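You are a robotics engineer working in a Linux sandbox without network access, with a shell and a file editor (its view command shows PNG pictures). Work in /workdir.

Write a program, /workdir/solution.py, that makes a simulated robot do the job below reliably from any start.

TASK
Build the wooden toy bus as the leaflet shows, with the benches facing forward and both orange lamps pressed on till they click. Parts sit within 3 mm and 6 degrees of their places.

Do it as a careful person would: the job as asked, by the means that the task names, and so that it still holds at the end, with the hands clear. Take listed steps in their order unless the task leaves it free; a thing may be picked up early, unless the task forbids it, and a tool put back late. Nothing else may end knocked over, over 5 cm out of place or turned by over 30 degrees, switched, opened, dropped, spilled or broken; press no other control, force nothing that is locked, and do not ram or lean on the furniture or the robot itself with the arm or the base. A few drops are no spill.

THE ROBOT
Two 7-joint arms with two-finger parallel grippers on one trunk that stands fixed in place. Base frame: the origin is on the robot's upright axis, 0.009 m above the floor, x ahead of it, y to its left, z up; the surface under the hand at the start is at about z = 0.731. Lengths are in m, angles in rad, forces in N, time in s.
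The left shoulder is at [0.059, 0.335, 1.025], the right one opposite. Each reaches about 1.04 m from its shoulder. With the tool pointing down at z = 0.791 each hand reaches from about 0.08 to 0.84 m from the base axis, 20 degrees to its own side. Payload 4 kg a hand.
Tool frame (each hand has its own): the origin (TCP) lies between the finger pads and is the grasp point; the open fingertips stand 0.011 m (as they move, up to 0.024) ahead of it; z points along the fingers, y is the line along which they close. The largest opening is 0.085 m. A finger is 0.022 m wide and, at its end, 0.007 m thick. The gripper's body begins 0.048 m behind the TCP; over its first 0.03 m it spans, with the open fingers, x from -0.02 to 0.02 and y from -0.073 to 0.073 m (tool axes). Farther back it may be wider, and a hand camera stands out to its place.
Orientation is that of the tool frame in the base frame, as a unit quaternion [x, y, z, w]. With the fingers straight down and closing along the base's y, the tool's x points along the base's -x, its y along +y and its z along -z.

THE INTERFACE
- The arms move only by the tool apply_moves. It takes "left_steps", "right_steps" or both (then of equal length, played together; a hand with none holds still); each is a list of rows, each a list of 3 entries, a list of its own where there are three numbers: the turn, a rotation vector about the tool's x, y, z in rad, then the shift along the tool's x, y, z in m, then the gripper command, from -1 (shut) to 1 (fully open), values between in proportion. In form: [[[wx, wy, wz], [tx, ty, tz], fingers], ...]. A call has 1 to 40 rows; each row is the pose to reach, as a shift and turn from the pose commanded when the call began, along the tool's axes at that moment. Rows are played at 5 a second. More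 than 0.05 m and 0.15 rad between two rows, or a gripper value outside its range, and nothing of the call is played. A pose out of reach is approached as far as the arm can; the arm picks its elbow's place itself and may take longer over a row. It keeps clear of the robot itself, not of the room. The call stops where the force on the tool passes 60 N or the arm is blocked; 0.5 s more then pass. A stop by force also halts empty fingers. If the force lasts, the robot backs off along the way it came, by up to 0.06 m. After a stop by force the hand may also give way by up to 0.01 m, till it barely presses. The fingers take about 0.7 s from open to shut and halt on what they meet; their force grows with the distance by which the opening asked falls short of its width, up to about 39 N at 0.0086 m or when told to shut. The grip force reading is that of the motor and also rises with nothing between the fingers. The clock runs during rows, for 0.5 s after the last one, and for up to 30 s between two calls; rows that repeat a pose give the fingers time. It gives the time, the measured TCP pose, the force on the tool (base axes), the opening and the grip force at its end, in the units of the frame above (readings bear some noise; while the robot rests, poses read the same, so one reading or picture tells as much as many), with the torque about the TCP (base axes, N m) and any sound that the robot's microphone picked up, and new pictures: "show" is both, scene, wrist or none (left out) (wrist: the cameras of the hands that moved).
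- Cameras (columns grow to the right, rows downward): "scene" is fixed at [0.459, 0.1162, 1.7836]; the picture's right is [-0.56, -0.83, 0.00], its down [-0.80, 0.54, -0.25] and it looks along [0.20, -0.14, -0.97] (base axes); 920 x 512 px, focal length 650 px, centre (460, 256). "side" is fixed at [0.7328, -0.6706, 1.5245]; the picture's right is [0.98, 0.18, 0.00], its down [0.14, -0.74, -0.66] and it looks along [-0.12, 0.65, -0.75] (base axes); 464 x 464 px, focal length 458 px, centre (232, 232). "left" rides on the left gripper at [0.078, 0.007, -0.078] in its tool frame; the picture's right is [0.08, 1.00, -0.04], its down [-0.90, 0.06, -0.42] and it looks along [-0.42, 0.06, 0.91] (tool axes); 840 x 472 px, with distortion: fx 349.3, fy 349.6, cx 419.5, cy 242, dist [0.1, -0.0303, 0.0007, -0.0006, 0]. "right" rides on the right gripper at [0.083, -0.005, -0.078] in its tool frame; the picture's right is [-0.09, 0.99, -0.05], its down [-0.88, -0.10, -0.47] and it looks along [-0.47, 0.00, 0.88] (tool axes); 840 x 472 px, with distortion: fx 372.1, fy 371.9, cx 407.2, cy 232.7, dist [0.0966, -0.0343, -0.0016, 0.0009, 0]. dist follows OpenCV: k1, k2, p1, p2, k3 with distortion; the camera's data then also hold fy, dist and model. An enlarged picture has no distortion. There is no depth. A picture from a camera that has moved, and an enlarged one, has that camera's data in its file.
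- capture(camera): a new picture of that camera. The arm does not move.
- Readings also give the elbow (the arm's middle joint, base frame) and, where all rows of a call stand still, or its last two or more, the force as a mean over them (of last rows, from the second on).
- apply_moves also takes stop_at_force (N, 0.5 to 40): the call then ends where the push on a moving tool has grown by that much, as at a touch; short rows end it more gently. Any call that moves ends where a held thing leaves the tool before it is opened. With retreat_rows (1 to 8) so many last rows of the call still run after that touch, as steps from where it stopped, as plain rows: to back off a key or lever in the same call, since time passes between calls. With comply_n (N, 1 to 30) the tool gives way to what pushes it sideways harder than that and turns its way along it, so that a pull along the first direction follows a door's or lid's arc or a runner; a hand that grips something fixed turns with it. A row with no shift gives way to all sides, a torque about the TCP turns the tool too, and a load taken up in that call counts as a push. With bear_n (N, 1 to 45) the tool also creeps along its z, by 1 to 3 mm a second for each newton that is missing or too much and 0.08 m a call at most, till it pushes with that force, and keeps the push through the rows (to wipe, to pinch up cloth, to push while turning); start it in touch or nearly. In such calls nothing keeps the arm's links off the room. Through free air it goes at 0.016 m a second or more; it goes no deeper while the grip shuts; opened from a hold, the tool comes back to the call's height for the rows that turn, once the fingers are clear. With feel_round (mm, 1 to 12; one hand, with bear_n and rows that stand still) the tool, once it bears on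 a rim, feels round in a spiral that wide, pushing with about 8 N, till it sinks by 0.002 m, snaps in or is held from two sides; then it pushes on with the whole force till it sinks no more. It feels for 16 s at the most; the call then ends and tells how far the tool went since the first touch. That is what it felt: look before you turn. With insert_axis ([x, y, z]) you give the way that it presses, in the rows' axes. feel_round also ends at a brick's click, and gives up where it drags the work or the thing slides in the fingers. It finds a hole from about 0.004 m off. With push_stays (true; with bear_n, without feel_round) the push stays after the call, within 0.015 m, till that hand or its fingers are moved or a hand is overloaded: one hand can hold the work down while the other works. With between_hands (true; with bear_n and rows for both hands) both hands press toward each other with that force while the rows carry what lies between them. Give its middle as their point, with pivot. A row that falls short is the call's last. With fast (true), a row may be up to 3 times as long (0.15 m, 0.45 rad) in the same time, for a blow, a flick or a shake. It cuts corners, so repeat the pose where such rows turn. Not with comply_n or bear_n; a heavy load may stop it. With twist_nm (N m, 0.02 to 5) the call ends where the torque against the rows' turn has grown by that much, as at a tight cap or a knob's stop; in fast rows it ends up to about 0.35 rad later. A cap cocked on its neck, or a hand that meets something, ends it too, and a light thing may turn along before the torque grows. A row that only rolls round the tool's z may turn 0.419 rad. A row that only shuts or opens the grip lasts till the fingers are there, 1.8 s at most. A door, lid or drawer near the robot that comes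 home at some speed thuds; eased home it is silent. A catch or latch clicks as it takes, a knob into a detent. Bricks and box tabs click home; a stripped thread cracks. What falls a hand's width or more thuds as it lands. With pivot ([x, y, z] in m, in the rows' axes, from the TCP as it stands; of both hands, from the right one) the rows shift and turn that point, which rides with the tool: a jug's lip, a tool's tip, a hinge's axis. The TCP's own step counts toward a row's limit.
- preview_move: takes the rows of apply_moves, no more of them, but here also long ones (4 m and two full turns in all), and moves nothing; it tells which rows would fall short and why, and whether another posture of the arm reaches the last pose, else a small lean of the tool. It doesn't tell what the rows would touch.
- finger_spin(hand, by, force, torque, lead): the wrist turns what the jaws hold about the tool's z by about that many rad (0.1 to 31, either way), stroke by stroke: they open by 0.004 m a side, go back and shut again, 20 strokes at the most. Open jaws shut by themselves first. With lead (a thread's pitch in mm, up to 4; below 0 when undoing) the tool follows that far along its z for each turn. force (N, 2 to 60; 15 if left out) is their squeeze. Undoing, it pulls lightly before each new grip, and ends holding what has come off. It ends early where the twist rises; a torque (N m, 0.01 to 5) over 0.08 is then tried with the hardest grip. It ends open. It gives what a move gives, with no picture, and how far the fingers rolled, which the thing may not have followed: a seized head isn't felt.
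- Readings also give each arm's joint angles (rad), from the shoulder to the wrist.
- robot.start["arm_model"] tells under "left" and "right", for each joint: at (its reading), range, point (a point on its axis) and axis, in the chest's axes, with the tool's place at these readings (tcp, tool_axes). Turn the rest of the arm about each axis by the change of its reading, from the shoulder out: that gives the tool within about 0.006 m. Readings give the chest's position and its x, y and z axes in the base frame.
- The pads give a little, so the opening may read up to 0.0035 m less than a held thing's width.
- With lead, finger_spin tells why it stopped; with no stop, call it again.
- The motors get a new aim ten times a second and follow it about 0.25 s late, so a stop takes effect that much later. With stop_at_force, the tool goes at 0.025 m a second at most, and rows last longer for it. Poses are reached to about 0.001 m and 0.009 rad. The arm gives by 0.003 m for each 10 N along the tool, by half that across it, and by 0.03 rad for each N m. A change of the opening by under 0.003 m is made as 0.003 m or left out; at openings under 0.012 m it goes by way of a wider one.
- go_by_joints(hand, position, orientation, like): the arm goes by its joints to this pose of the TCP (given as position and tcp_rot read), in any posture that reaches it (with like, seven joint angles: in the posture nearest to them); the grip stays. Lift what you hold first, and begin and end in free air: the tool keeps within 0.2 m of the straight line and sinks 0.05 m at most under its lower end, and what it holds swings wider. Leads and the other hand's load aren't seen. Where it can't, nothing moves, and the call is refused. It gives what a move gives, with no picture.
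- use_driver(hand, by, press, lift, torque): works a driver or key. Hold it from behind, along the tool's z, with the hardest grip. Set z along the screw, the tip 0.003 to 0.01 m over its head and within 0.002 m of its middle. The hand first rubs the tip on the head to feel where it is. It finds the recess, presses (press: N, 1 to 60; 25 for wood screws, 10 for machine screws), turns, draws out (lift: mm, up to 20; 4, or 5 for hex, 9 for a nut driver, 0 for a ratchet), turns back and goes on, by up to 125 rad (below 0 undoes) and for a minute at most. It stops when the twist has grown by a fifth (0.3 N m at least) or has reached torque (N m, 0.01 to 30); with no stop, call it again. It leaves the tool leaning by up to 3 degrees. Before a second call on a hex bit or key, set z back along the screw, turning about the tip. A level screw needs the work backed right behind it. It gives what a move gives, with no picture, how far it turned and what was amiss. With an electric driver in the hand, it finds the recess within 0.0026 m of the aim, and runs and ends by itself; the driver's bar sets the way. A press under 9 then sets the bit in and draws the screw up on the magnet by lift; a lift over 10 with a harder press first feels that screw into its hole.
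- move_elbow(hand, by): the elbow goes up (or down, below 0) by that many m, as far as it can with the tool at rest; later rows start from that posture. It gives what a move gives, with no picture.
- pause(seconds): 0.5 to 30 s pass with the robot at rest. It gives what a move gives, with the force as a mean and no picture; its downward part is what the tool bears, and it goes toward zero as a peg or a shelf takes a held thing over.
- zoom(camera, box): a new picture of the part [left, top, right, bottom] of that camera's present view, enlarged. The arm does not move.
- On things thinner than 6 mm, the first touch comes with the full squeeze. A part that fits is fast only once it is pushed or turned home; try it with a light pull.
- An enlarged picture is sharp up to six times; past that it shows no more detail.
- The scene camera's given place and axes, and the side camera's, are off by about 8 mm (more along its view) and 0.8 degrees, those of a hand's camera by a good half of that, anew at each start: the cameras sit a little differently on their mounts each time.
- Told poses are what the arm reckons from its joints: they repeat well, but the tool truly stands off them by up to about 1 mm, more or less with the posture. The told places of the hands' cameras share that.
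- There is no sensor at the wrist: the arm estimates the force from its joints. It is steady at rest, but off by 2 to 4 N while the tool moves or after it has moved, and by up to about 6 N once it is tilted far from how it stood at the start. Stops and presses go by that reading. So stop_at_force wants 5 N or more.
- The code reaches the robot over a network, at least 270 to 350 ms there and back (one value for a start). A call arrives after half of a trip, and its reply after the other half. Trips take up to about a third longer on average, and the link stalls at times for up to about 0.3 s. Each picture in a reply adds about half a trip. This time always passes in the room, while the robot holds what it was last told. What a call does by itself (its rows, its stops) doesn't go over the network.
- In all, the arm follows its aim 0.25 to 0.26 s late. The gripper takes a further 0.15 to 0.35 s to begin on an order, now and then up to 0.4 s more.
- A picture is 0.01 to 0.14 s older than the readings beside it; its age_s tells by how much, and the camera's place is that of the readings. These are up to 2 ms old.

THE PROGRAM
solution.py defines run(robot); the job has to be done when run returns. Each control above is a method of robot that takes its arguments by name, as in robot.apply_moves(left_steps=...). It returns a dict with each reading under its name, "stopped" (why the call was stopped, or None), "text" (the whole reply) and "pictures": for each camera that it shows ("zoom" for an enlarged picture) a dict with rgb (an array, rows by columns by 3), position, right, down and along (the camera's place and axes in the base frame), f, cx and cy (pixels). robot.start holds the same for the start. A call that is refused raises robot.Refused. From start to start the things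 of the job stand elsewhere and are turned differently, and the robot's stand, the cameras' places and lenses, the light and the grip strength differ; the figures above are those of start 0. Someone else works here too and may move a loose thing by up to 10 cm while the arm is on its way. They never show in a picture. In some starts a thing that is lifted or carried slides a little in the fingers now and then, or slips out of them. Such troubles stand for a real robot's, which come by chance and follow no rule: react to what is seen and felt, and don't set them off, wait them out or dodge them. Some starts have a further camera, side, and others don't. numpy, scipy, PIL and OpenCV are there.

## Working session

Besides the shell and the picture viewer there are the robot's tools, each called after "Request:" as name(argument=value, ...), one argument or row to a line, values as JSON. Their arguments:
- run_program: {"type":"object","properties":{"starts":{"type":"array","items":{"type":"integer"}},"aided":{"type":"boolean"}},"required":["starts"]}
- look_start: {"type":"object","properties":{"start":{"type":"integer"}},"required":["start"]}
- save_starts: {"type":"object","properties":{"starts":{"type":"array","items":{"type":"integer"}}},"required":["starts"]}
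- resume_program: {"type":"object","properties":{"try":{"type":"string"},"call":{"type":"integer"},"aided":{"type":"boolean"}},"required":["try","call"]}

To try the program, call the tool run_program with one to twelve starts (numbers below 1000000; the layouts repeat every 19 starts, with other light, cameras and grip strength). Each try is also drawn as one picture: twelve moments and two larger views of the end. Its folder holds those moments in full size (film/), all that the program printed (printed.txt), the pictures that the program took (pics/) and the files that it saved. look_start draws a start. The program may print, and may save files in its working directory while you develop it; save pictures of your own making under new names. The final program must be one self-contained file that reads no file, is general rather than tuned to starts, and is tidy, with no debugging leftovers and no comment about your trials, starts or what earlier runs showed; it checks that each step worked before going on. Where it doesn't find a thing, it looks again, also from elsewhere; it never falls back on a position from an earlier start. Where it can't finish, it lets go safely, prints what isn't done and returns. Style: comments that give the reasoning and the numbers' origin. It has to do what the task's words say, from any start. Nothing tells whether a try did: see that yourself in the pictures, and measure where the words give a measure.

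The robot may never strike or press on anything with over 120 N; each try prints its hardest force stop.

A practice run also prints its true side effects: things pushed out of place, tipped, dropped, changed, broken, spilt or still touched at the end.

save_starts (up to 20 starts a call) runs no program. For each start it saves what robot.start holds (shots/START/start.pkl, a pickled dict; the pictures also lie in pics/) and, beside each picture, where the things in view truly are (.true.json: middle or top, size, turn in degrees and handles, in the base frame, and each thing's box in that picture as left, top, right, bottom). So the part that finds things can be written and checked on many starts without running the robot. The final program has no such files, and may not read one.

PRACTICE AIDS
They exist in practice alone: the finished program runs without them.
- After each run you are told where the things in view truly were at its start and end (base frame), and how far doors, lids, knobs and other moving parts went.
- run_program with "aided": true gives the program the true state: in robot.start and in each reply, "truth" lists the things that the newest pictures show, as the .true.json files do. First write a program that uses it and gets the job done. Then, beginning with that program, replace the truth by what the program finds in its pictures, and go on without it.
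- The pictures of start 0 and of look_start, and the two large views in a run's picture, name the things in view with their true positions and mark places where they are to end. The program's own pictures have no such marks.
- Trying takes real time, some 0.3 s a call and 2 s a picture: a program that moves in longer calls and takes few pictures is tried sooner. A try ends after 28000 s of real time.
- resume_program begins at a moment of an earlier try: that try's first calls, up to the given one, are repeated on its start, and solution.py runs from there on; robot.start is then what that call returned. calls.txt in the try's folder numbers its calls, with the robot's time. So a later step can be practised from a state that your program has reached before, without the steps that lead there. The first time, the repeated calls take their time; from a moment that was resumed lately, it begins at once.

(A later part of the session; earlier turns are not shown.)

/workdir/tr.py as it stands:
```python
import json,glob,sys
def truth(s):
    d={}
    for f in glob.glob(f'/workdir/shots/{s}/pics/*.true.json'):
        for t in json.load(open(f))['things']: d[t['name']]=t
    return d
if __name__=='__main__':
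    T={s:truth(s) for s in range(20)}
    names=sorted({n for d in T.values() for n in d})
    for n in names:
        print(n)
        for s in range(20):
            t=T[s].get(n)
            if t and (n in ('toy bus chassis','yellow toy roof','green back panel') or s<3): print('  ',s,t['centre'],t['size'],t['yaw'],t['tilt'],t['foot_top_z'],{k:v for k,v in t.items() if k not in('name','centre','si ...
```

```bash
cd /workdir; sed -n '/MOUNTED green/,/MOUNTED red/p;/MOUNTED yellow/,/nowhere/p' runs/011_start202/log.txt | cut -c1-150; echo; sed -n '/MOUNTED yellow/,/MOUNTED right/p' runs/011_start205/log.txt | grep -v 'near\|confirm' | cut -c1-150;  sed -n '/MOUNTED wind/,/survey done/p' runs/011_start205/log.txt | cut -c1-150
```

```text
[42 136] MOUNTED green bench wall 164 cpu 42
[42 136] plan red bench left 1.5 w9 o59 lean 30/30  2s
[46 145]  confirm 0.93/0.93 #10
[46 145] plan red bench left 1.5 w9 o59 lean 30/30  0s
[48 148]  near [ 0.   0.  -0.   0.   0.3 -0.6] 0.95 #11
[49 152]   guarded True [ 0.3 -0.1 -1.2 -3.2 -3.  -1.3] [-1.4, 3.0, -1.7]
[51 156]  picked width 8.7 8.7
[54 166]  grip [ 1.7 -0.4  1.2 -0.4 -7.7 -2.2] 0.85 #12
[54 166]  follow chassis [-0.3  0.4 -0.1 -0.  -1.3  1. ] 0.84 #13
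[56 169]  grip [ 0.4 -0.3  1.  -1.4  7.4 -0.8] 0.87 #14
[56 169]  follow chassis [ 0.  -0.   0.1 -0.7 -0.5 -0.3] 0.90 #15
[57 173]   guarded True [-0.5 -0.  -0.7 -1.7 -7.3 -3.4] [-0.5, 0.4, -1.8]
[61 178]  follow chassis [-0.2 -0.3 -0.   0.5 -0.9  0.5] 0.81 #16
[61 178]  seated True [  0.6   0.6  -0.9  25.7 -14.9  -1.7] 0.64/0.64 #17
[61 178] MOUNTED red bench wall 214 cpu 47
[101 295] MOUNTED yellow bench wall 351 cpu 60
[101 295] plan left lamp right 2.7 w15 o23 lean 30/60  1s
[105 314]  confirm 0.80/0.80 #34
[105 314] plan left lamp right 2.6 w15 o23 lean 30/60  1s
[107 318]  near [-0.1  0.  -0.1  0.  -0.  -1.9] 0.84 #35
[108 322]   guarded True [ 0.4 -0.2  0.1  0.8 -1.3  3.8] [0.5, -2.0, 0.8]
[110 326]  picked width 15.7 15.5
[113 335]  grip [ -0.7   0.    1.5  -0.2 -14.6   0.1] 0.74 #36
[113 335]  follow chassis [-0.7 -1.1  0.4 -1.1  0.3 -0.7] 0.71 #37
[115 338]  grip [-0.8 -0.2  0.8  0.8  2.1  0. ] 0.82 #38
[115 338]  follow chassis [ 0.1  0.2  0.1 -2.2  0.3  0.4] 0.67 #39
[116 342]   > apply_moves {'stop_at_force': 8} stopped in row 9 (right hand): the force on the tool changed by as much as was asked; the commanded pos
[116 342]   guarded False [-0.1 -0.6  9.9  5.2 -0.9  1. ] [-0.2, 0.0, 2.1]
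[117 345]   bear 8 True [ 0.4  1.  -0.1 -1.8 -4.2  2.5] [-1.2, -0.4, 7.2]
[118 351]   > apply_moves {'bear_n': 10, 'feel_round': 3} the right tool went since the first touch: [-0.0026, 0.0041, -0.0109] / stopped in row 8 (ri
[118 351]   bear 10 False [ -2.4   4.1 -10.8  10.9 -14.9 -17.2] [-0.2, -0.9, 3.2]
[119 353]   bear 25 True [ 0.6  2.7 -0.9 21.9 -8.2  7.3] [-5.2, 0.1, 24.3]
[123 360]  follow chassis [ 1.7  9.4  0.1  0.1 -0.3  1.5] 0.67 #40
[123 360]  seated False [ 0.9 -0.1  0.3  0.4  2.4  0.4] LOST #41
[125 363]  follow chassis [ 0.7  0.9 -0.2 -1.1 -0.5 -1.8] 0.56 #42
[125 363]  seated False [ 0.9 -0.3  0.1  0.7  0.8  0. ] LOST #43
Looking again: the left lamp does not sit in its place.
[132 371]  follow chassis [ 0.4  0.7  0.1 -2.7  1.5 -0.1] 0.75 #44
[132 371]  follow rack [-0.3 -0.1  0.4 -0.3  0.5 -2.2] 0.76 #45
[132 371] find left lamp 0.00 4s  #46
[134 384] find left lamp 0.00 8s  #47
[136 394] find left lamp 0.00 11s  #48
[138 409] find left lamp 0.00 11s  #49
[141 430] find left lamp 0.00 7s  #50
[144 446] find left lamp 0.00 8s  #51
[147 463] find left lamp 0.00 8s  #52
[150 479] find left lamp 0.00 7s  #53
[153 494] find left lamp 0.00 9s  #54
[155 505] find left lamp 0.00 8s  #55
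[157 516] find left lamp 0.00 5s  #56
[159 523] find left lamp 0.00 5s  #57
[159 523] survey done 223s
Looking again: the left lamp is nowhere to be seen.

[100 286] MOUNTED yellow bench wall 331 cpu 47
[100 286] plan left lamp right 2.4 w16 o32 lean 30/60  1s
[105 300] plan left lamp right 2.3 w16 o32 lean 30/60  0s
[108 308]   guarded True [ 0.   0.1 -0.1 -2.8 -2.1 -1.7] [1.3, 2.3, 2.0]
[110 312]  picked width 15.6 15.6
[113 324]  grip [-0.3 -0.1  0.6  0.4 13.9 -0.1] 0.82 #36
[113 324]  follow chassis [ 0.6 -0.9 -0.3 -0.9 -0.   3.8] 0.80 #37
[115 327]  grip [ 0.  -0.1 -0.1  0.3 -6.2  0.2] 0.77 #38
[115 327]  follow chassis [ 0.2  0.4 -0.1  0.5 -0.6 -0.7] 0.83 #39
[116 332]   guarded True [ 0.3 -0.1  1.4 -0.  -0.9  1.7] [-2.1, 4.3, 4.2]
[117 334]   > apply_moves {'bear_n': 25} heard: snap
[117 334]   bear 25 True [  0.1   2.7  -0.4  17.8 -11.2  10.1] [-3.9, 3.0, 24.7]
[119 338] MOUNTED left lamp wall 399 cpu 52
[119 338] plan right lamp right 2.6 w16 o32 lean 30/60  1s
[124 352] plan right lamp right 2.6 w16 o32 lean 30/60  1s
[127 360]   guarded True [-0.2 -0.1 -0.3  1.9  4.1  2.4] [-1.8, 2.5, -2.1]
[129 364]  picked width 15.6 15.6
[132 376]  grip [ 0.5  0.2  0.5 -0.6  7.8 -0.3] 0.82 #42
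[132 376]  follow chassis [-0.1 -1.2 -0.3 -0.8  0.3  0.2] 0.82 #43
[134 379]  grip [-0.2 -0.1 -0.2  0.3  0.  -0. ] 0.75 #44
[134 379]  follow chassis [ 0.   0.1 -0.1 -0.5  0.4  0.3] 0.87 #45
[135 383]   guarded True [ 0.1 -0.3  1.1  3.3 -1.1  1.1] [-1.8, 2.7, 1.7]
[136 385]   bear 25 True [ 0.5  1.9 -0.3 22.1  0.3  3.3] [-2.7, 2.5, 24.7]
[140 391]  follow chassis [ 0.1 -1.8 -0.   0.2  0.1  0.2] 0.78 #46
[140 391]  seated True [-0.4  0.6  0.5 -8.  -5.3 -2.3] 0.48/0.48 #47
[144 401]   bear 20 True [ 1.7  1.6 -9.7  0.3 -6.1  0.2] [-5.2, 0.8, 21.6]
[145 403]   bear 32 True [ 0.   1.  -0.2  1.6 -1.2  0. ] [-8.0, 0.0, 33.0]
[146 406]   bear 45 True [-0.1  0.7 -0.2  3.2 -2.4  0. ] [-11.1, 0.2, 44.7]
[147 408]   > apply_moves {} heard: snap
[147 408] MOUNTED right lamp wall 500 cpu 56
[230 578] MOUNTED windscreen wall 736 cpu 76
[230 578] plan roof right 0.5 w8 o24 lean 0/0  2s
[235 594]  confirm 0.91/0.91 #84
[235 594] plan roof right 0.3 w8 o24 lean 0/0  0s
[237 598]  near [ 0.1 -0.  -0.3  0.9  0.7  0.5] 0.90 #85
[238 602]   guarded True [ 0.2 -0.1 -0.4 -0.5  0.5 -3.5] [-1.3, 0.2, 0.5]
[240 606]  picked width 7.6 7.8
[243 609]  grip [-0.1  0.2  0.6 -2.7  5.   3.1] 0.95 #86
[243 609]  follow chassis [0. 0. 0. 0. 0. 0.] 0.08 #87
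Looking again: the bus is not where it was.
[250 644]  follow chassis [ 0.8  0.7  0.2  1.1 -0.7  2.8] 0.75 #88
[250 644]  follow rack [ 0.9  0.9  0.1 -0.6 -0.5  0.8] 0.62 #89
[250 644] survey done 14s
```

```bash
cd /workdir; grep -h calib runs/011*/log.txt; python3 -c "
from tr import truth
for s in (12,15):T=truth(s);print(T['toy bus chassis'],T['yellow toy roof']['foot_top_z'])"; grep -h 'feel_round' runs/011_start202/log.txt; grep ' grip' runs/011_start202/log.txt | head -8;  python3 dev/sn.py 011_start202 3 35w 38w 39 41w 43w 42; cp /tmp/o.png /tmp/o2.png; python3 dev/sn.py 011_start205 3 86 87 47w; python3 -c "
import cv2,numpy as np;cv2.imwrite('/tmp/o.png',np.vstack([cv2.imread('/tmp/o2.png'),cv2.imread('/tmp/o.png')]))"
```

```text
[17 56] calib 7 0.968 [ 579.  -166.9  779.8] 0.7372 [0.79, 0.76, 0.81, 0.76, 0.86, 0.8, 0.87]
[17 57] calib 7 0.9748 [568.8 -92.2 791.1] 0.7482 [0.9, 0.79, 0.73, 0.79, 0.75, 0.76, 0.72]
{'name': 'toy bus chassis', 'centre': [0.579, -0.167, 0.774], 'size': [0.277, 0.091, 0.031], 'yaw': -104.0, 'tilt': 0, 'foot_top_z': [0.758, 0.789], 'box': [194, 282, 420, 392]} [0.737, 0.76]
{'name': 'toy bus chassis', 'centre': [0.569, -0.092, 0.785], 'size': [0.28, 0.092, 0.031], 'yaw': -89.0, 'tilt': 0, 'foot_top_z': [0.769, 0.8], 'box': [106, 194, 365, 288]} [0.747, 0.771]
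[118 351]   > apply_moves {'bear_n': 10, 'feel_round': 3} the right tool went since the first touch: [-0.0026, 0.0041, -0.0109] / stopped in row 8 (right hand): it sank and bears again, or is held from two sides; the commanded pose is now the measured one
[35 124]  grip [-0.  -0.2 -0.1  1.5 -4.3 -1.1] 0.86 #4
[37 127]  grip [-0.4 -0.5  0.4  0.8 -0.7 -1.5] 0.85 #6
[54 166]  grip [ 1.7 -0.4  1.2 -0.4 -7.7 -2.2] 0.85 #12
[56 169]  grip [ 0.4 -0.3  1.  -1.4  7.4 -0.8] 0.87 #14
[74 218]  grip [-0.4  0.1  1.8 -2.5 -4.6 -3.1] 0.81 #20
[76 221]  grip [ 1.1 -0.1 -0.2  0.4 19.2  1.2] 0.78 #22
[93 280]  grip [ 0.2  0.1 -0.  -1.4 22.8 -1.1] 0.84 #28
[95 283]  grip [ 1.7 -0.9  6.8  1.8  4.9 -2.6] 0.76 #30
```

View /tmp/o.png

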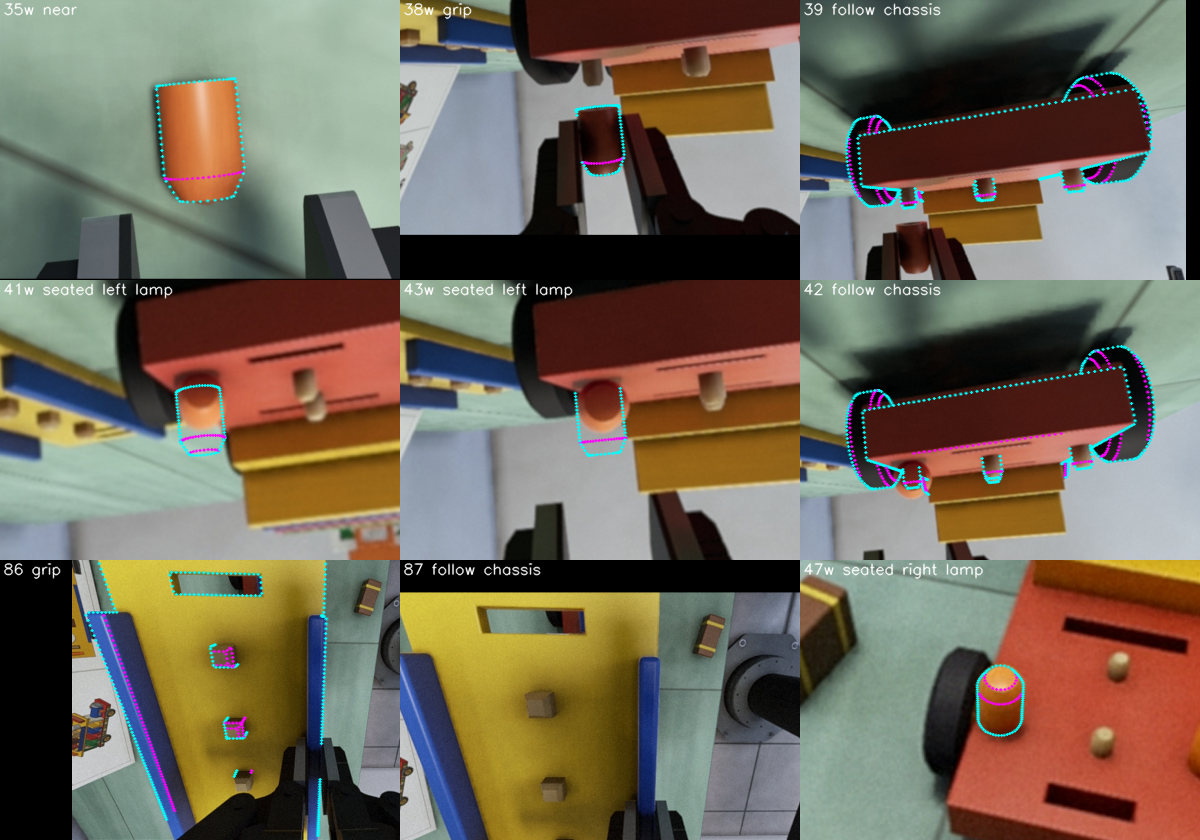

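```bash
cd /workdir; sed -n '/MOUNTED red/,/MOUNTED yellow/p' runs/011_start202/log.txt | cut -c1-130; python3 dev/sn.py 011_start202 3 20 28 30
```

```text
[61 178] MOUNTED red bench wall 214 cpu 47
[61 178] plan blue bench right 0.3 w9 o25 lean 0/0  2s
[66 193]  confirm 0.86/0.62 #18
[66 193] plan blue bench right 0.2 w9 o25 lean 0/0  0s
[68 198]  near [-0.1 -0.1  0.  -0.   0.3 -0.3] 0.85 #19
[69 202]   guarded True [ 0.1 -0.4 -0.2  0.4 -1.1  3.1] [0.6, -1.2, 0.9]
[71 206]  picked width 8.7 8.7
[74 218]  grip [-0.4  0.1  1.8 -2.5 -4.6 -3.1] 0.81 #20
[74 218]  follow chassis [ 0.8 -0.3 -0.2  0.8 -0.1 -0.1] 0.74 #21
[76 221]  grip [ 1.1 -0.1 -0.2  0.4 19.2  1.2] 0.78 #22
[76 221]  follow chassis [-0.1 -0.1  0.  -0.1 -0.1  0. ] 0.83 #23
[77 225]   guarded True [-0.7 -0.3  1.2  0.1  3.4 -0.1] [-1.9, -1.4, 4.1]
[81 230]  follow chassis [-0.2  0.6 -0.3  0.6 -0.  -0.2] 0.71 #24
[81 230]  seated True [ -0.1  -0.6   1.  -21.2   4.6  -3.4] 0.67/0.67 #25
[81 230] MOUNTED blue bench wall 277 cpu 54
[81 230] plan yellow bench right 0.1 w9 o25 lean 0/0  3s
[85 252]  confirm 0.90/0.90 #26
[85 252] plan yellow bench right 0.1 w9 o25 lean 0/0  0s
[87 256]  near [-0.1 -0.1  0.1 -0.1 -0.1  0.4] 0.88 #27
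[88 260]   guarded True [ 0.1 -0.5 -0.7  2.8  1.3  0.9] [-0.7, -0.5, 1.2]
[90 264]  picked width 8.7 8.7
[93 280]  grip [ 0.2  0.1 -0.  -1.4 22.8 -1.1] 0.84 #28
[93 280]  follow chassis [ 0.3 -0.   0.  -0.   0.  -0. ] 0.75 #29
[95 283]  grip [ 1.7 -0.9  6.8  1.8  4.9 -2.6] 0.76 #30
[95 283]  follow chassis [-0.1 -0.   0.3 -0.2 -0.1 -0.1] 0.81 #31
[96 287]   > apply_moves {'stop_at_force': 8} stopped in row 8 (right hand): the force on the tool changed by as much as was asked
[96 287]   guarded False [ 0.2  1.1 10.5 -3.9 -0.7  4. ] [-0.3, -1.1, 0.2]
[97 290]   bear 8 True [-0.5 -0.6 -9.8  4.7  5.5  0. ] [-2.7, -1.2, 6.7]
[101 295]  follow chassis [ 0.6  1.6 -0.2  0.6 -0.2  0.3] 0.73 #32
[101 295]  seated True [  0.   -0.4   0.9 -14.8   1.5  -2. ] 0.73/0.73 #33
[101 295] MOUNTED yellow bench wall 351 cpu 60
```

View /tmp/o.png

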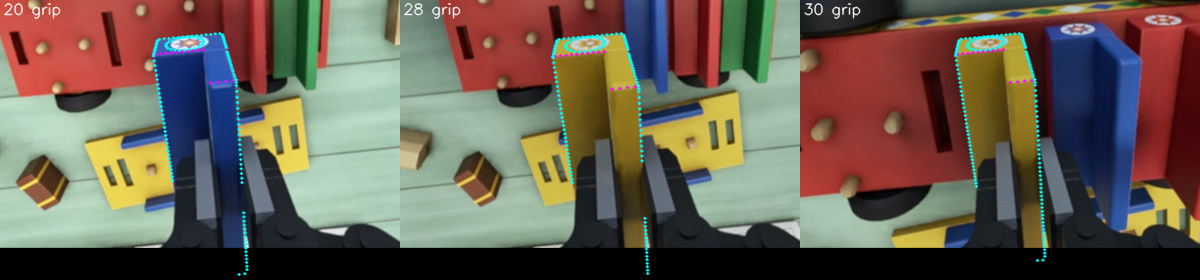

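```bash
cd /workdir && wc -l src/*.py && cat src/10_geometry.py src/20_shapes.py src/25_models.py
```

```text
  108 src/10_geometry.py
  211 src/20_shapes.py
  190 src/25_models.py
  282 src/30_vision.py
  100 src/35_cameras.py
  157 src/40_arm.py
  225 src/50_workplace.py
  248 src/60_planning.py
   95 src/70_motion.py
  295 src/80_job.py
 1911 total
import collections
import functools
import itertools
import operator
import re

import cv2
import numpy as np
from scipy import ndimage
from scipy.optimize import linear_sum_assignment
from scipy.spatial import ConvexHull, cKDTree
from scipy.spatial.transform import Rotation

MM = 0.001
X, Y, Z = np.eye(3)
first = operator.itemgetter(0)


# ---------------------------------------------------------------------------
# Poses: 4 x 4 matrices that take a thing's own coordinates to its parent's.
# ---------------------------------------------------------------------------

def rotation(vector):
    return cv2.Rodrigues(np.asarray(vector, float))[0]


def rotation_vector(matrix):
    skew = np.array([matrix[2, 1] - matrix[1, 2], matrix[0, 2] - matrix[2, 0],
                     matrix[1, 0] - matrix[0, 1]]) / 2
    cosine = (matrix[0, 0] + matrix[1, 1] + matrix[2, 2] - 1) / 2
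    if cosine < -0.9:  # Near a half turn the quick formula loses the axis.
        return Rotation.from_matrix(matrix[:3, :3]).as_rotvec()
    sine = np.sqrt(skew @ skew) + 1e-12
    return skew * np.arctan2(sine, cosine) / sine


def frame(axes=None, origin=(0, 0, 0)):
    pose = np.eye(4)
    if axes is not None:
        pose[:3, :3] = axes
    pose[:3, 3] = origin
    return pose


def turn(vector, origin=(0, 0, 0)):
    return frame(rotation(vector), origin)


def inverse(pose):
    return frame(pose[:3, :3].T, -pose[:3, :3].T @ pose[:3, 3])


def apply(pose, points):
    return points @ pose[:3, :3].T + pose[:3, 3]


def shifted(pose, by):
    return frame(pose[:3, :3], pose[:3, 3] + by)


def nudged(pose, twist):
    """The pose shifted by twist[:3] and turned about its origin by twist[3:]."""
    return frame(rotation(twist[3:]) @ pose[:3, :3], pose[:3, 3] + twist[:3])


def about(centre, twist):
    """The motion that turns by twist[3:] about a point and shifts by twist[:3]."""
    return turn(twist[3:], centre + twist[:3]) @ frame(origin=-centre)


def spun(centre, angle):
    """The motion that turns about the upright through a point."""
    return about(centre, np.array([0, 0, 0, 0, 0, angle]))


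def twist_between(start, end):
    return np.concatenate([end[:3, 3] - start[:3, 3],
                           rotation_vector(end[:3, :3] @ start[:3, :3].T)])


def length(vectors):
    return np.linalg.norm(vectors, axis=-1)


def unit(vectors):
    return vectors / (length(vectors)[..., None] + 1e-12)


def heading(pose):
    return np.arctan2(pose[1, 0], pose[0, 0])


def straight(start, end, step=0.04, swing=0.13):
    """Poses from start (left out) to end, within a row's limits (0.05 m, 0.15 rad)."""
    twist = twist_between(start, end)
    count = int(max(length(twist[:3]) / step, length(twist[3:]) / swing)) + 1
    return [nudged(start, twist * i / count) for i in range(1, count + 1)]


def camera_pose(picture):
    axes = np.column_stack([picture["right"], picture["down"], picture["along"]])
    return frame(Rotation.from_matrix(axes).as_matrix(), picture["position"])


class Setback(Exception):
    """A step did not work out; the caller looks again and tries anew."""


# ---------------------------------------------------------------------------
# Shapes: every thing is a few convex blocks. The same blocks give the edges
# that the cameras look for, tell what hides what, and serve as obstacles.
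# ---------------------------------------------------------------------------

# How much an edge of each kind counts. In flat light, a crease may not show at all.
OUTLINE, MARK, CREASE = 1.0, 0.9, 0.3


class Block:
    """A convex solid through a stack of corner rings (mm), its edges rounded by bevel."""

    def __init__(self, colour, rings, bevel=0.0):
        rings = np.array(rings, float) * MM
        self.colour, self.bevel = colour, bevel * MM
        self.corners = rings.reshape(-1, 3)
        self.middle = self.corners.mean(axis=0)
        self.radius = length(self.corners - self.middle).max()
        index = np.arange(len(self.corners)).reshape(rings.shape[:2])
        onward = np.roll(index, -1, axis=1)
        sides = np.stack([index[:-1], onward[:-1], onward[1:], index[1:]], axis=-1)
        self.faces = [index[0], index[-1], *sides.reshape(-1, 4)]
        normals, beside = [], {}
        for face in self.faces:
            a, b, c = self.corners[face[:3]]
            normal = np.cross(b - a, c - a) / MM ** 2
            normals.append(unit(normal * np.sign(normal @ (a - self.middle))))
            for pair in zip(face, np.roll(face, -1)):
                beside.setdefault(tuple(sorted(pair)), []).append(normals[-1])
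        self.normals = np.array(normals)
        self.offsets = (self.corners @ self.normals.T).max(axis=0)
        self.edges = [(*self.corners[list(pair)], *both) for pair, both in beside.items()]

    def distance(self, points):
        """Negative inside; outside never more than the true distance."""
        return (points @ self.normals.T - self.offsets).max(axis=1)

    def hides(self, points, eye):
        rays = eye - points
        near = length(np.cross(self.middle - points, unit(rays))) < self.radius
        room = self.offsets - points[near] @ self.normals.T
        rate = rays[near] @ self.normals.T + 1e-12
        enters = np.where(rate < 0, room / rate, 0).max(axis=1, initial=0)
        leaves = np.where(rate > 0, room / rate, 1).min(axis=1, initial=1)
        near[near] = (enters < leaves) & (leaves < 1)  # A camera's own housing hides nothing.
        return near

    def surface(self, spacing):
        """Rows of point and normal, on a grid over each face."""
        rows = []
        for face, normal in zip(self.faces, self.normals):
            corners = self.corners[face]
            along = unit(corners[1] - corners[0])
            axes = np.array([along, np.cross(normal, along)])
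            flat = (corners - corners[0]) @ axes.T
            grid = itertools.product(*(low + (high - low) * midpoints((high - low) / spacing)
                                       for low, high in zip(flat.min(axis=0), flat.max(axis=0))))
            points = corners[0] + np.array(list(grid)) @ axes
            rows += [(point, normal) for point in points[self.distance(points) < 1e-6]]
        return rows


def midpoints(count):
    count = max(1, round(count))
    return (np.arange(count) + 0.5) / count


def oblong(long, wide, z, x=0.0, y=0.0):
    return [(x + a * long / 2, y + b * wide / 2, z) for a, b in ((1, 1), (-1, 1), (-1, -1), (1, -1))]


def circle(diameter, z, x=0.0, y=0.0):
    angles = 2 * np.pi * midpoints(16 if diameter < 10 else 24)
    return [(x + diameter / 2 * np.cos(a), y + diameter / 2 * np.sin(a), z) for a in angles]


def box(colour, long, wide, low, high, x=0.0, y=0.0, bevel=0.0):
    return Block(colour, [oblong(long, wide, z, x, y) for z in (low, high)], bevel)


def turned(colour, profile, x=0.0, y=0.0):
    """A solid of revolution from (diameter, height) pairs."""
    return Block(colour, [circle(diameter, z, x, y) for diameter, z in profile])


def prism(colour, outline, axis, low, high, bevel=0.0):
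    """An outline in the two other coordinates, drawn out along an axis."""
    return Block(colour, [np.insert(np.array(outline, float), axis, end, axis=1)
                          for end in (low, high)], bevel)


class Shape:
    """Blocks, and marks (slots, holes, print) as pairs of outline and face normal."""

    def __init__(self, blocks, marks=(), spacing=2 * MM):
        self.blocks = blocks
        self.corners = np.vstack([block.corners for block in blocks])
        self.middle = (self.corners.min(axis=0) + self.corners.max(axis=0)) / 2
        self.radius = length(self.corners - self.middle).max()

        lines = [(edge, block.bevel, block.colour) for block in blocks for edge in block.edges]
        for outline, normal in marks:
            outline = np.array(outline) * MM
            lines += [((a, b, normal, normal), 0.0, "")
                      for a, b in zip(outline, np.roll(outline, 1, axis=0))]
        self.lines, bevels, colours = map(np.array, zip(*lines))
        shares = [midpoints(length(b - a) / spacing) for a, b, _, _ in self.lines]
        line = np.repeat(np.arange(len(lines)), [len(share) for share in shares])
        a, b, left, right = self.lines[line].transpose(1, 0, 2)
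        points = a + np.concatenate(shares)[:, None] * (b - a)
        # Where two blocks join there is no edge to be seen.
        free = np.minimum(self.distance(points + MM * (0.5 * left - 0.1 * right)),
                          self.distance(points + MM * (0.5 * right - 0.1 * left))) > 0
        self.line = line[free]
        self.edges = np.stack([points, unit(b - a), left, right])[:, free]
        self.bevels, self.edge_colours = bevels[self.line], colours[self.line]

        patches = [(row, block.colour) for block in blocks for row in block.surface(2 * spacing)]
        rows, colours = map(np.array, zip(*patches))
        free = self.distance(rows[:, 0] + 0.3 * MM * rows[:, 1]) > 0
        self.skin, self.skin_normals, self.skin_colours = rows[free, 0], rows[free, 1], colours[free]
        self.cloud = np.vstack([self.skin, self.edges[0, ::2], self.corners])

    def distance(self, points):
        return np.min([block.distance(points) for block in self.blocks], axis=0)


class Body:
    """A shape at a pose, in this start's size."""

    def __init__(self, shape, pose, scale=1.0):
        self.shape, self.pose, self.scale = shape, pose, scale
        self.middle = self.world(shape.middle)
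        self.radius = scale * shape.radius

    def at(self, pose):
        return Body(self.shape, pose, self.scale)

    def world(self, points):
        return apply(self.pose, self.scale * points)

    def local(self, points):
        return apply(inverse(self.pose), points) / self.scale

    def corners(self):
        return self.world(self.shape.corners)

    def cloud(self):
        return self.world(self.shape.cloud)

    def clearance(self, points):
        """How near the points come, up to 0.03 m."""
        points = self.local(points[length(points - self.middle) < self.radius + 0.03])
        return self.scale * min(
            block.distance(points[length(points - block.middle) < block.radius + 0.03])
            .min(initial=0.03) for block in self.shape.blocks)

    def hides(self, points, eye):
        hidden = np.zeros(len(points), bool)
        near = length(np.cross(self.middle - points, unit(eye - points))) < self.radius
        if near.any():
            points, eye = self.local(points[near]), self.local(eye)
            hidden[near] = np.any([block.hides(points, eye) for block in self.shape.blocks], axis=0)
        return hidden

    def in_sight(self, points, eye, others):
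        return ~np.any([body.hides(points, eye) for body in {self, *others}], axis=0)

    def may_hide(self, body, eye):
        towards, mine = body.middle - eye, self.middle - eye
        nearest = towards * np.clip(mine @ towards / (towards @ towards), 0, 1)
        return length(mine - nearest) < self.radius + body.radius

    def skin_from(self, eye, others=()):
        """Up to 300 points of the surface to be seen from the eye, and their colours."""
        shape = self.shape
        facing = (unit(self.local(eye) - shape.skin) * shape.skin_normals).sum(axis=1)
        index = np.flatnonzero(facing > 0.3)
        index = index[(midpoints(min(300, len(index))) * len(index)).astype(int)]
        points = self.world(shape.skin[index] + 0.3 * MM * shape.skin_normals[index])
        seen = self.in_sight(points, eye, others)
        return points[seen], shape.skin_colours[index[seen]]

    def edges_from(self, eye, others=()):
        """The edge points to be seen from the eye.

        Gives their places, the outward direction across each as the eye sees it, and their weights.
        """
        shape = self.shape
        points, along, left, right = shape.edges
        sight = unit(self.local(eye) - points)
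        facing = np.array([(sight * side).sum(axis=1) for side in (left, right)])
        bend = (left * right).sum(axis=1)
        outline = facing[0] * facing[1] < 0
        mark = shape.edge_colours == ""
        inner = (facing.min(axis=0) > 0.15) & (mark | (bend < 0.9))
        index = np.flatnonzero(outline | inner)
        outward = unit(left + right)
        lifted = self.world(points[index] + 0.3 * MM * outward[index])
        index = index[self.in_sight(lifted, eye, others)]
        outward, bevel = outward[index], shape.bevels[index, None]
        across = unit(np.cross(along[index], sight[index]))
        across[(across * outward).sum(axis=1) < 0] *= -1
        core = points[index] - bevel * outward * np.sqrt(2 / (1 + bend[index, None]))
        places = core + bevel * np.where(outline[index, None], across, outward)
        weights = np.select([mark, outline], [MARK, OUTLINE], CREASE)[index]
        return self.world(places), across @ self.pose[:3, :3].T, weights


def moved(bodies, motion):
    return [body.at(motion @ body.pose) for body in bodies]
# ---------------------------------------------------------------------------
# The kit. Sizes are in mm, measured in enlarged pictures from several sides, for
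# a kit whose chassis is 286 mm long; the kit at hand is scaled to what is seen.
# Each part is described as it sits on the bus: x forward, z up, and the origin
# in the face that it rests on.
# ---------------------------------------------------------------------------

def tenon(wide, root, end, colour="wood"):
    neck = end - np.sign(end - root) * 2.8
    return Block(colour, [oblong(8, wide, root), oblong(8, wide, neck), oblong(4.8, wide - 3.2, end)])


def arch(wide, shoulder, top):
    return [(wide / 2, 0), *((wide / 2 * np.cos(a), shoulder + (top - shoulder) * np.sin(a))
                             for a in np.linspace(0, np.pi, 13)), (-wide / 2, 0)]


def on_both_faces(outline, axis, apart, z):
    """A level outline, stood up on two opposite faces at the height z."""
    upright = np.array(outline)[:, :2] + (0, z)
    return [(np.insert(upright, axis, way * apart / 2, axis=1), way * np.eye(3)[axis])
            for way in (1, -1)]


BENCH_PLACES = (-100, -60, -20, 20)  # Along the chassis, from the rear.
LAMP_PLACES = ((104, 38, 0), (104, -38, 0))
LUGGAGE_PLACES = (-63, -23, 17, 59)  # Along the roof, from the rear.
DECK_HEIGHT = 44 * MM


def chassis_shape():
    pegs = [(x, y) for x in BENCH_PLACES for y in (25, -25)]
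    pegs += [(72, 0), (108, 0), *(place[:2] for place in LAMP_PLACES)]
    tyre = ((46, 49.5), (52, 52.3), (52, 62.5), (46, 65.3))
    wheels = [Block("black", [[(x + a, way * y, b - 18) for a, b, _ in circle(diameter, 0)]
                              for diameter, y in tyre]) for x in (-84, 92) for way in (1, -1)]
    return Shape([box("red", 286, 94, -20, 0, bevel=0.5), *wheels,
                  *(turned("wood", [(8, 0), (8, 7.8), (5.5, 10.2)], *at) for at in pegs)],
                 [(oblong(8.6, wide, 0, x), Z) for x, wide in ((-132, 60.5), (50, 50.5), (130, 30.5))])


def roof_shape():
    return Shape([box("yellow", 246, 100, 0, 8, bevel=0.5),
                  *(box("blue", 157, 8, 8, 24, y=y, bevel=1.5) for y in (46, -46)),
                  *(Block("wood", [oblong(10, 10, 8, x), oblong(10, 10, 15.2, x), oblong(6.6, 6.6, 18.2, x)])
                    for x in LUGGAGE_PLACES)],
                 [(oblong(8.8, wide, 8, x), Z)
                  for x, wide in ((-110, 34.7), (-91, 40.7), (91, 40.7), (109, 30.5))])


class Part:
    """A kind of part: its shape, and how it is handled.

    turns: in how many ways, turned about z, it fits its seat and looks the same.
    depth: how far it slides onto its pegs or into its slot.
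    rests: the directions in it that can point down where it lies loose, the usual one first.
    holds: where to pinch it, as point, closing axis, width, bite (how far the fingertips
        pass the point) and a cost that ranks the holds.
    """

    def __init__(self, shape, turns, depth, rests, holds):
        self.shape, self.turns, self.depth = shape, turns, depth * MM
        self.rests, self.holds = unit(np.array(rests, float)), holds

    def alike(self, pose):
        return [pose @ turn(2 * np.pi * i / self.turns * Z) for i in range(self.turns)]

    def nearest_alike(self, pose, other):
        """Of the part's like positions at pose, the one that is turned least from the other."""
        if self.turns > 2:
            return pose @ turn(heading(inverse(pose) @ other) * Z)
        return max(self.alike(pose), key=lambda like: like[:3, 0] @ other[:3, 0])

    def lying(self, rest, level, scale):
        """The part on that side on a level surface, its middle over the origin."""
        axis = unit(np.cross(rest, -Z) + 1e-6 * Y)
        body = Body(self.shape, turn(axis * np.arccos(-rest[2])), scale)
        return body.at(shifted(body.pose, (*-body.middle[:2], level - body.corners()[:, 2].min())))


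def bench(colour):
    shape = Shape([box(colour, 28, 86, 0, 18, x=-2, bevel=0.8), box(colour, 9, 86, 18, 46, x=-11.5, bevel=2)],
                  [*on_both_faces(circle(15.5, 0), 1, 86, 9), *((circle(8.6, 0, y=y), -Z) for y in (25, -25))])
    return Part(shape, 1, 10, [-Z, -X, (28, 0, 19), X, Y, -Y],
                [((-11.5, 0, 35), X, 9, 10, 0), ((-5, 0, 14), Y, 86, 9, 1),
                 *(((-11.5, y, 34), X, 9, 11, 0.6) for y in (30, -30)),
                 *(((4, y, 9), Z, 18, 8, 0.6) for y in (0, 30, -30))])


def panel(colour, foot, marks):
    shape = Shape([box(colour, 8, 86, 0, 80, bevel=0.8), tenon(foot, 0, -13), tenon(40, 80, 92)], marks)
    return Part(shape, 2, 13, [X], [((0, 0, 72), X, 8, 11, 0), ((0, 0, 62), Y, 86, 11, 1),
                                    ((0, 0, 86), Y, 40, 4, 1.5)])


CHASSIS = chassis_shape()
RACK = Shape([box("wood", 196, 96, 0, 20, bevel=0.5)])
RACK_PLACES = {"back panel": (-84, 0, 20), "windscreen": (-42, 0, 20), "ladder": (0, 0, 101),
               "grille": (42, 0, 20), "sign": (84, 0, 20)}  # Each slot is cut for its own part.
LEAFLET = Shape([prism("white", [(0, 0), (140, 252), (180, 0)], 1, -200, 200)], spacing=6 * MM)

LAMP = Part(Shape([turned("orange", [(16, 0), (16, 18), (11, 22.6)])], [(circle(8.4, 0), -Z)], 1.2 * MM),
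            24, 10, [X, -Z, Z], [((0, 0, 12), Y, 16, 7, 0), ((0, 0, 11.3), Z, 22.6, 5, 0.5)])
PARTS = {
    **{colour + " bench": bench(colour) for colour in ("red", "yellow", "blue", "green")},
    "left lamp": LAMP,
    "right lamp": LAMP,
    "bonnet": Part(Shape([prism("blue", arch(45.8, 22, 35.8), 0, -30.9, 30.9)],
                         [(circle(8.6, 0, x), -Z) for x in (18, -18)]),
                   2, 10, [-Z, Z, Y, X],
                   [((0, 0, 21), X, 61.8, 10, 0), ((-14, 0, 16), Y, 45.8, 9, 0.2)]),
    "grille": Part(Shape([prism("silver", arch(46, 26, 40), 0, -4, 4), tenon(30, 0, -13)]),
                   2, 13, [X], [((0, 0, 18), Y, 46, 11, 0), ((0, 0, 29), X, 8, 8, 0)]),
    "back panel": panel("green", 60, on_both_faces(circle(66, 0), 0, 8, 40)),
    "windscreen": panel("white", 50, [mark for y in (19.8, -19.8) for mark in
                                      on_both_faces(oblong(32, 30, 0, y), 0, 8, 56.5)]),
    "roof": Part(roof_shape(), 1, 12, [-Z],
                 [((-3, 0, 13), X, 50, 3.5, 0), *(((0, y, 17), Y, 8, 7, 0.3) for y in (46, -46))]),
    "drum": Part(Shape([turned("red", [(32, 0), (32, 31)]), turned("white", [(33.2, 31), (33.2, 34.3)])],
                       [(circle(14.6, 0), -Z)]),
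                 24, 10, [-Z, X, Z], [((0, 0, 22), Y, 33, 10, 0)]),
    "trunk": Part(Shape([box("brown", 22, 48, 0, 34, bevel=1.8)], [(oblong(10.6, 10.6, 0), -Z)]),
                  2, 10, [-Z, X, Y, Z],
                  [((0, 0, 23), X, 22, 10, 0), ((0, 0, 23), Y, 48, 10, 0.1), ((0, 0, 17), Z, 34, 9, 0.3)]),
    "bale": Part(Shape([box("straw", 28, 42, 0, 24, bevel=2),
                        Block("straw", [oblong(28, 42, 24), oblong(22, 42, 32)]),
                        Block("straw", [oblong(22, 42, 32), oblong(4, 44, 39)])],
                       [(oblong(10.6, 10.6, 0), -Z)]),
                 2, 10, [-Z, X, Y],
                 [((0, 0, 18), X, 28, 9, 0.1), ((0, 0, 23), Y, 43, 10, 0)]),
    "churn": Part(Shape([turned("silver", [(30, 0), (30, 28), (18, 36)]), turned("silver", [(18, 36), (18, 41)]),
                         turned("silver", [(22, 41), (22, 45)])], [(circle(14.6, 0), -Z)]),
                  24, 10, [-Z, X, Z], [((0, 0, 20), Y, 30, 9, 0)]),
    "ladder": Part(Shape([box("orange", 8, 50, 0, 18, bevel=1), tenon(34, 0, -95, "orange")],
                         [mark for z in range(5) for mark in on_both_faces(oblong(22, 11, 0), 0, 8, -11.5 - 16 * z)]),
                   2, 95, [X], [((0, 0, 10), X, 8, 7.5, 0), ((0, 0, 10), Y, 50, 7.5, 0)]),
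    "sign": Part(Shape([box("red", 8, 80, 0, 26, bevel=1), tenon(30, 0, -8)]),
                 2, 8, [X], [((0, 0, 16), X, 8, 10, 0), ((0, 0, 14), Y, 80, 10, 0.6)]),
}

# The leaflet's steps 2 to 8 in their order, each part with its seat on the chassis.
ROOF_X, ROOF_TOP = -41, 88
SEATS = {
    **{colour + " bench": (x, 0, 0) for colour, x in zip(("green", "red", "blue", "yellow"), BENCH_PLACES)},
    "left lamp": LAMP_PLACES[0], "right lamp": LAMP_PLACES[1],
    "grille": (130, 0, 0), "bonnet": (90, 0, 0),
    "back panel": (-132, 0, 0), "windscreen": (50, 0, 0),
    "roof": (ROOF_X, 0, 80),
    **{name: (ROOF_X + x, 0, ROOF_TOP) for name, x in zip(("drum", "trunk", "bale", "churn"), LUGGAGE_PLACES)},
    "ladder": (ROOF_X - 110, 0, ROOF_TOP), "sign": (ROOF_X + 109, 0, ROOF_TOP),
}


def fingertip(opening):
    """How far the tips stand ahead of the TCP: each finger swings on a link of 57.5 mm."""
    return np.sqrt(0.0575 ** 2 - (opening / 2 - 0.0057) ** 2) - 0.033


def pads(opening_mm):
    """The two finger pads: 22 x 37.5 x 6.5 mm, their corners rounded by 5.4 mm."""
    inner, tip = opening_mm / 2, fingertip(opening_mm * MM) / MM
    half = [(11, tip - 37.5), *((5.6 + 5.4 * np.cos(a), tip - 5.4 + 5.4 * np.sin(a))
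                                for a in np.linspace(0, np.pi / 2, 5))]
    outline = half + [(-x, z) for x, z in half[::-1]]
    return [prism("black", outline, 1, way * inner, way * (inner + 6.5)) for way in (1, -1)]


@functools.cache
def hand_shape(opening_mm):
    """Fingers, body, camera and wrist in the tool frame, traced from pictures of the hand."""
    inner, tip = opening_mm / 2, fingertip(opening_mm * MM) / MM
    links = [(inner, tip - 37), (inner + 15, tip - 37), (inner + 33, tip - 45),
             (66 + opening_mm / 16, -61 - opening_mm / 3), (40, -100), (0, -80)]
    links = np.array(links)[ConvexHull(links).vertices]
    blocks = [*pads(opening_mm), box("black", 40, 50, -102, -48),
              box("black", 26, 36, -122, -83, x=-43), box("black", 44, 42, -130, -78, x=82),
              box("white", 44, 96, -170, -135, x=58), turned("white", [(76, -101), (94, -355)])]
    for way in (1, -1):
        blocks += [box("black", 15, 7.5, tip - 38, tip - 6, y=way * (inner + 10.25)),
                   prism("black", links * (way, 1), 0, -18, 18)]
    return Shape(blocks, spacing=8 * MM)


OPEN_PADS = Shape(pads(85.2), spacing=1.5 * MM)


def hand(pose, opening):
    return Body(hand_shape(round(opening / MM)), pose)
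```

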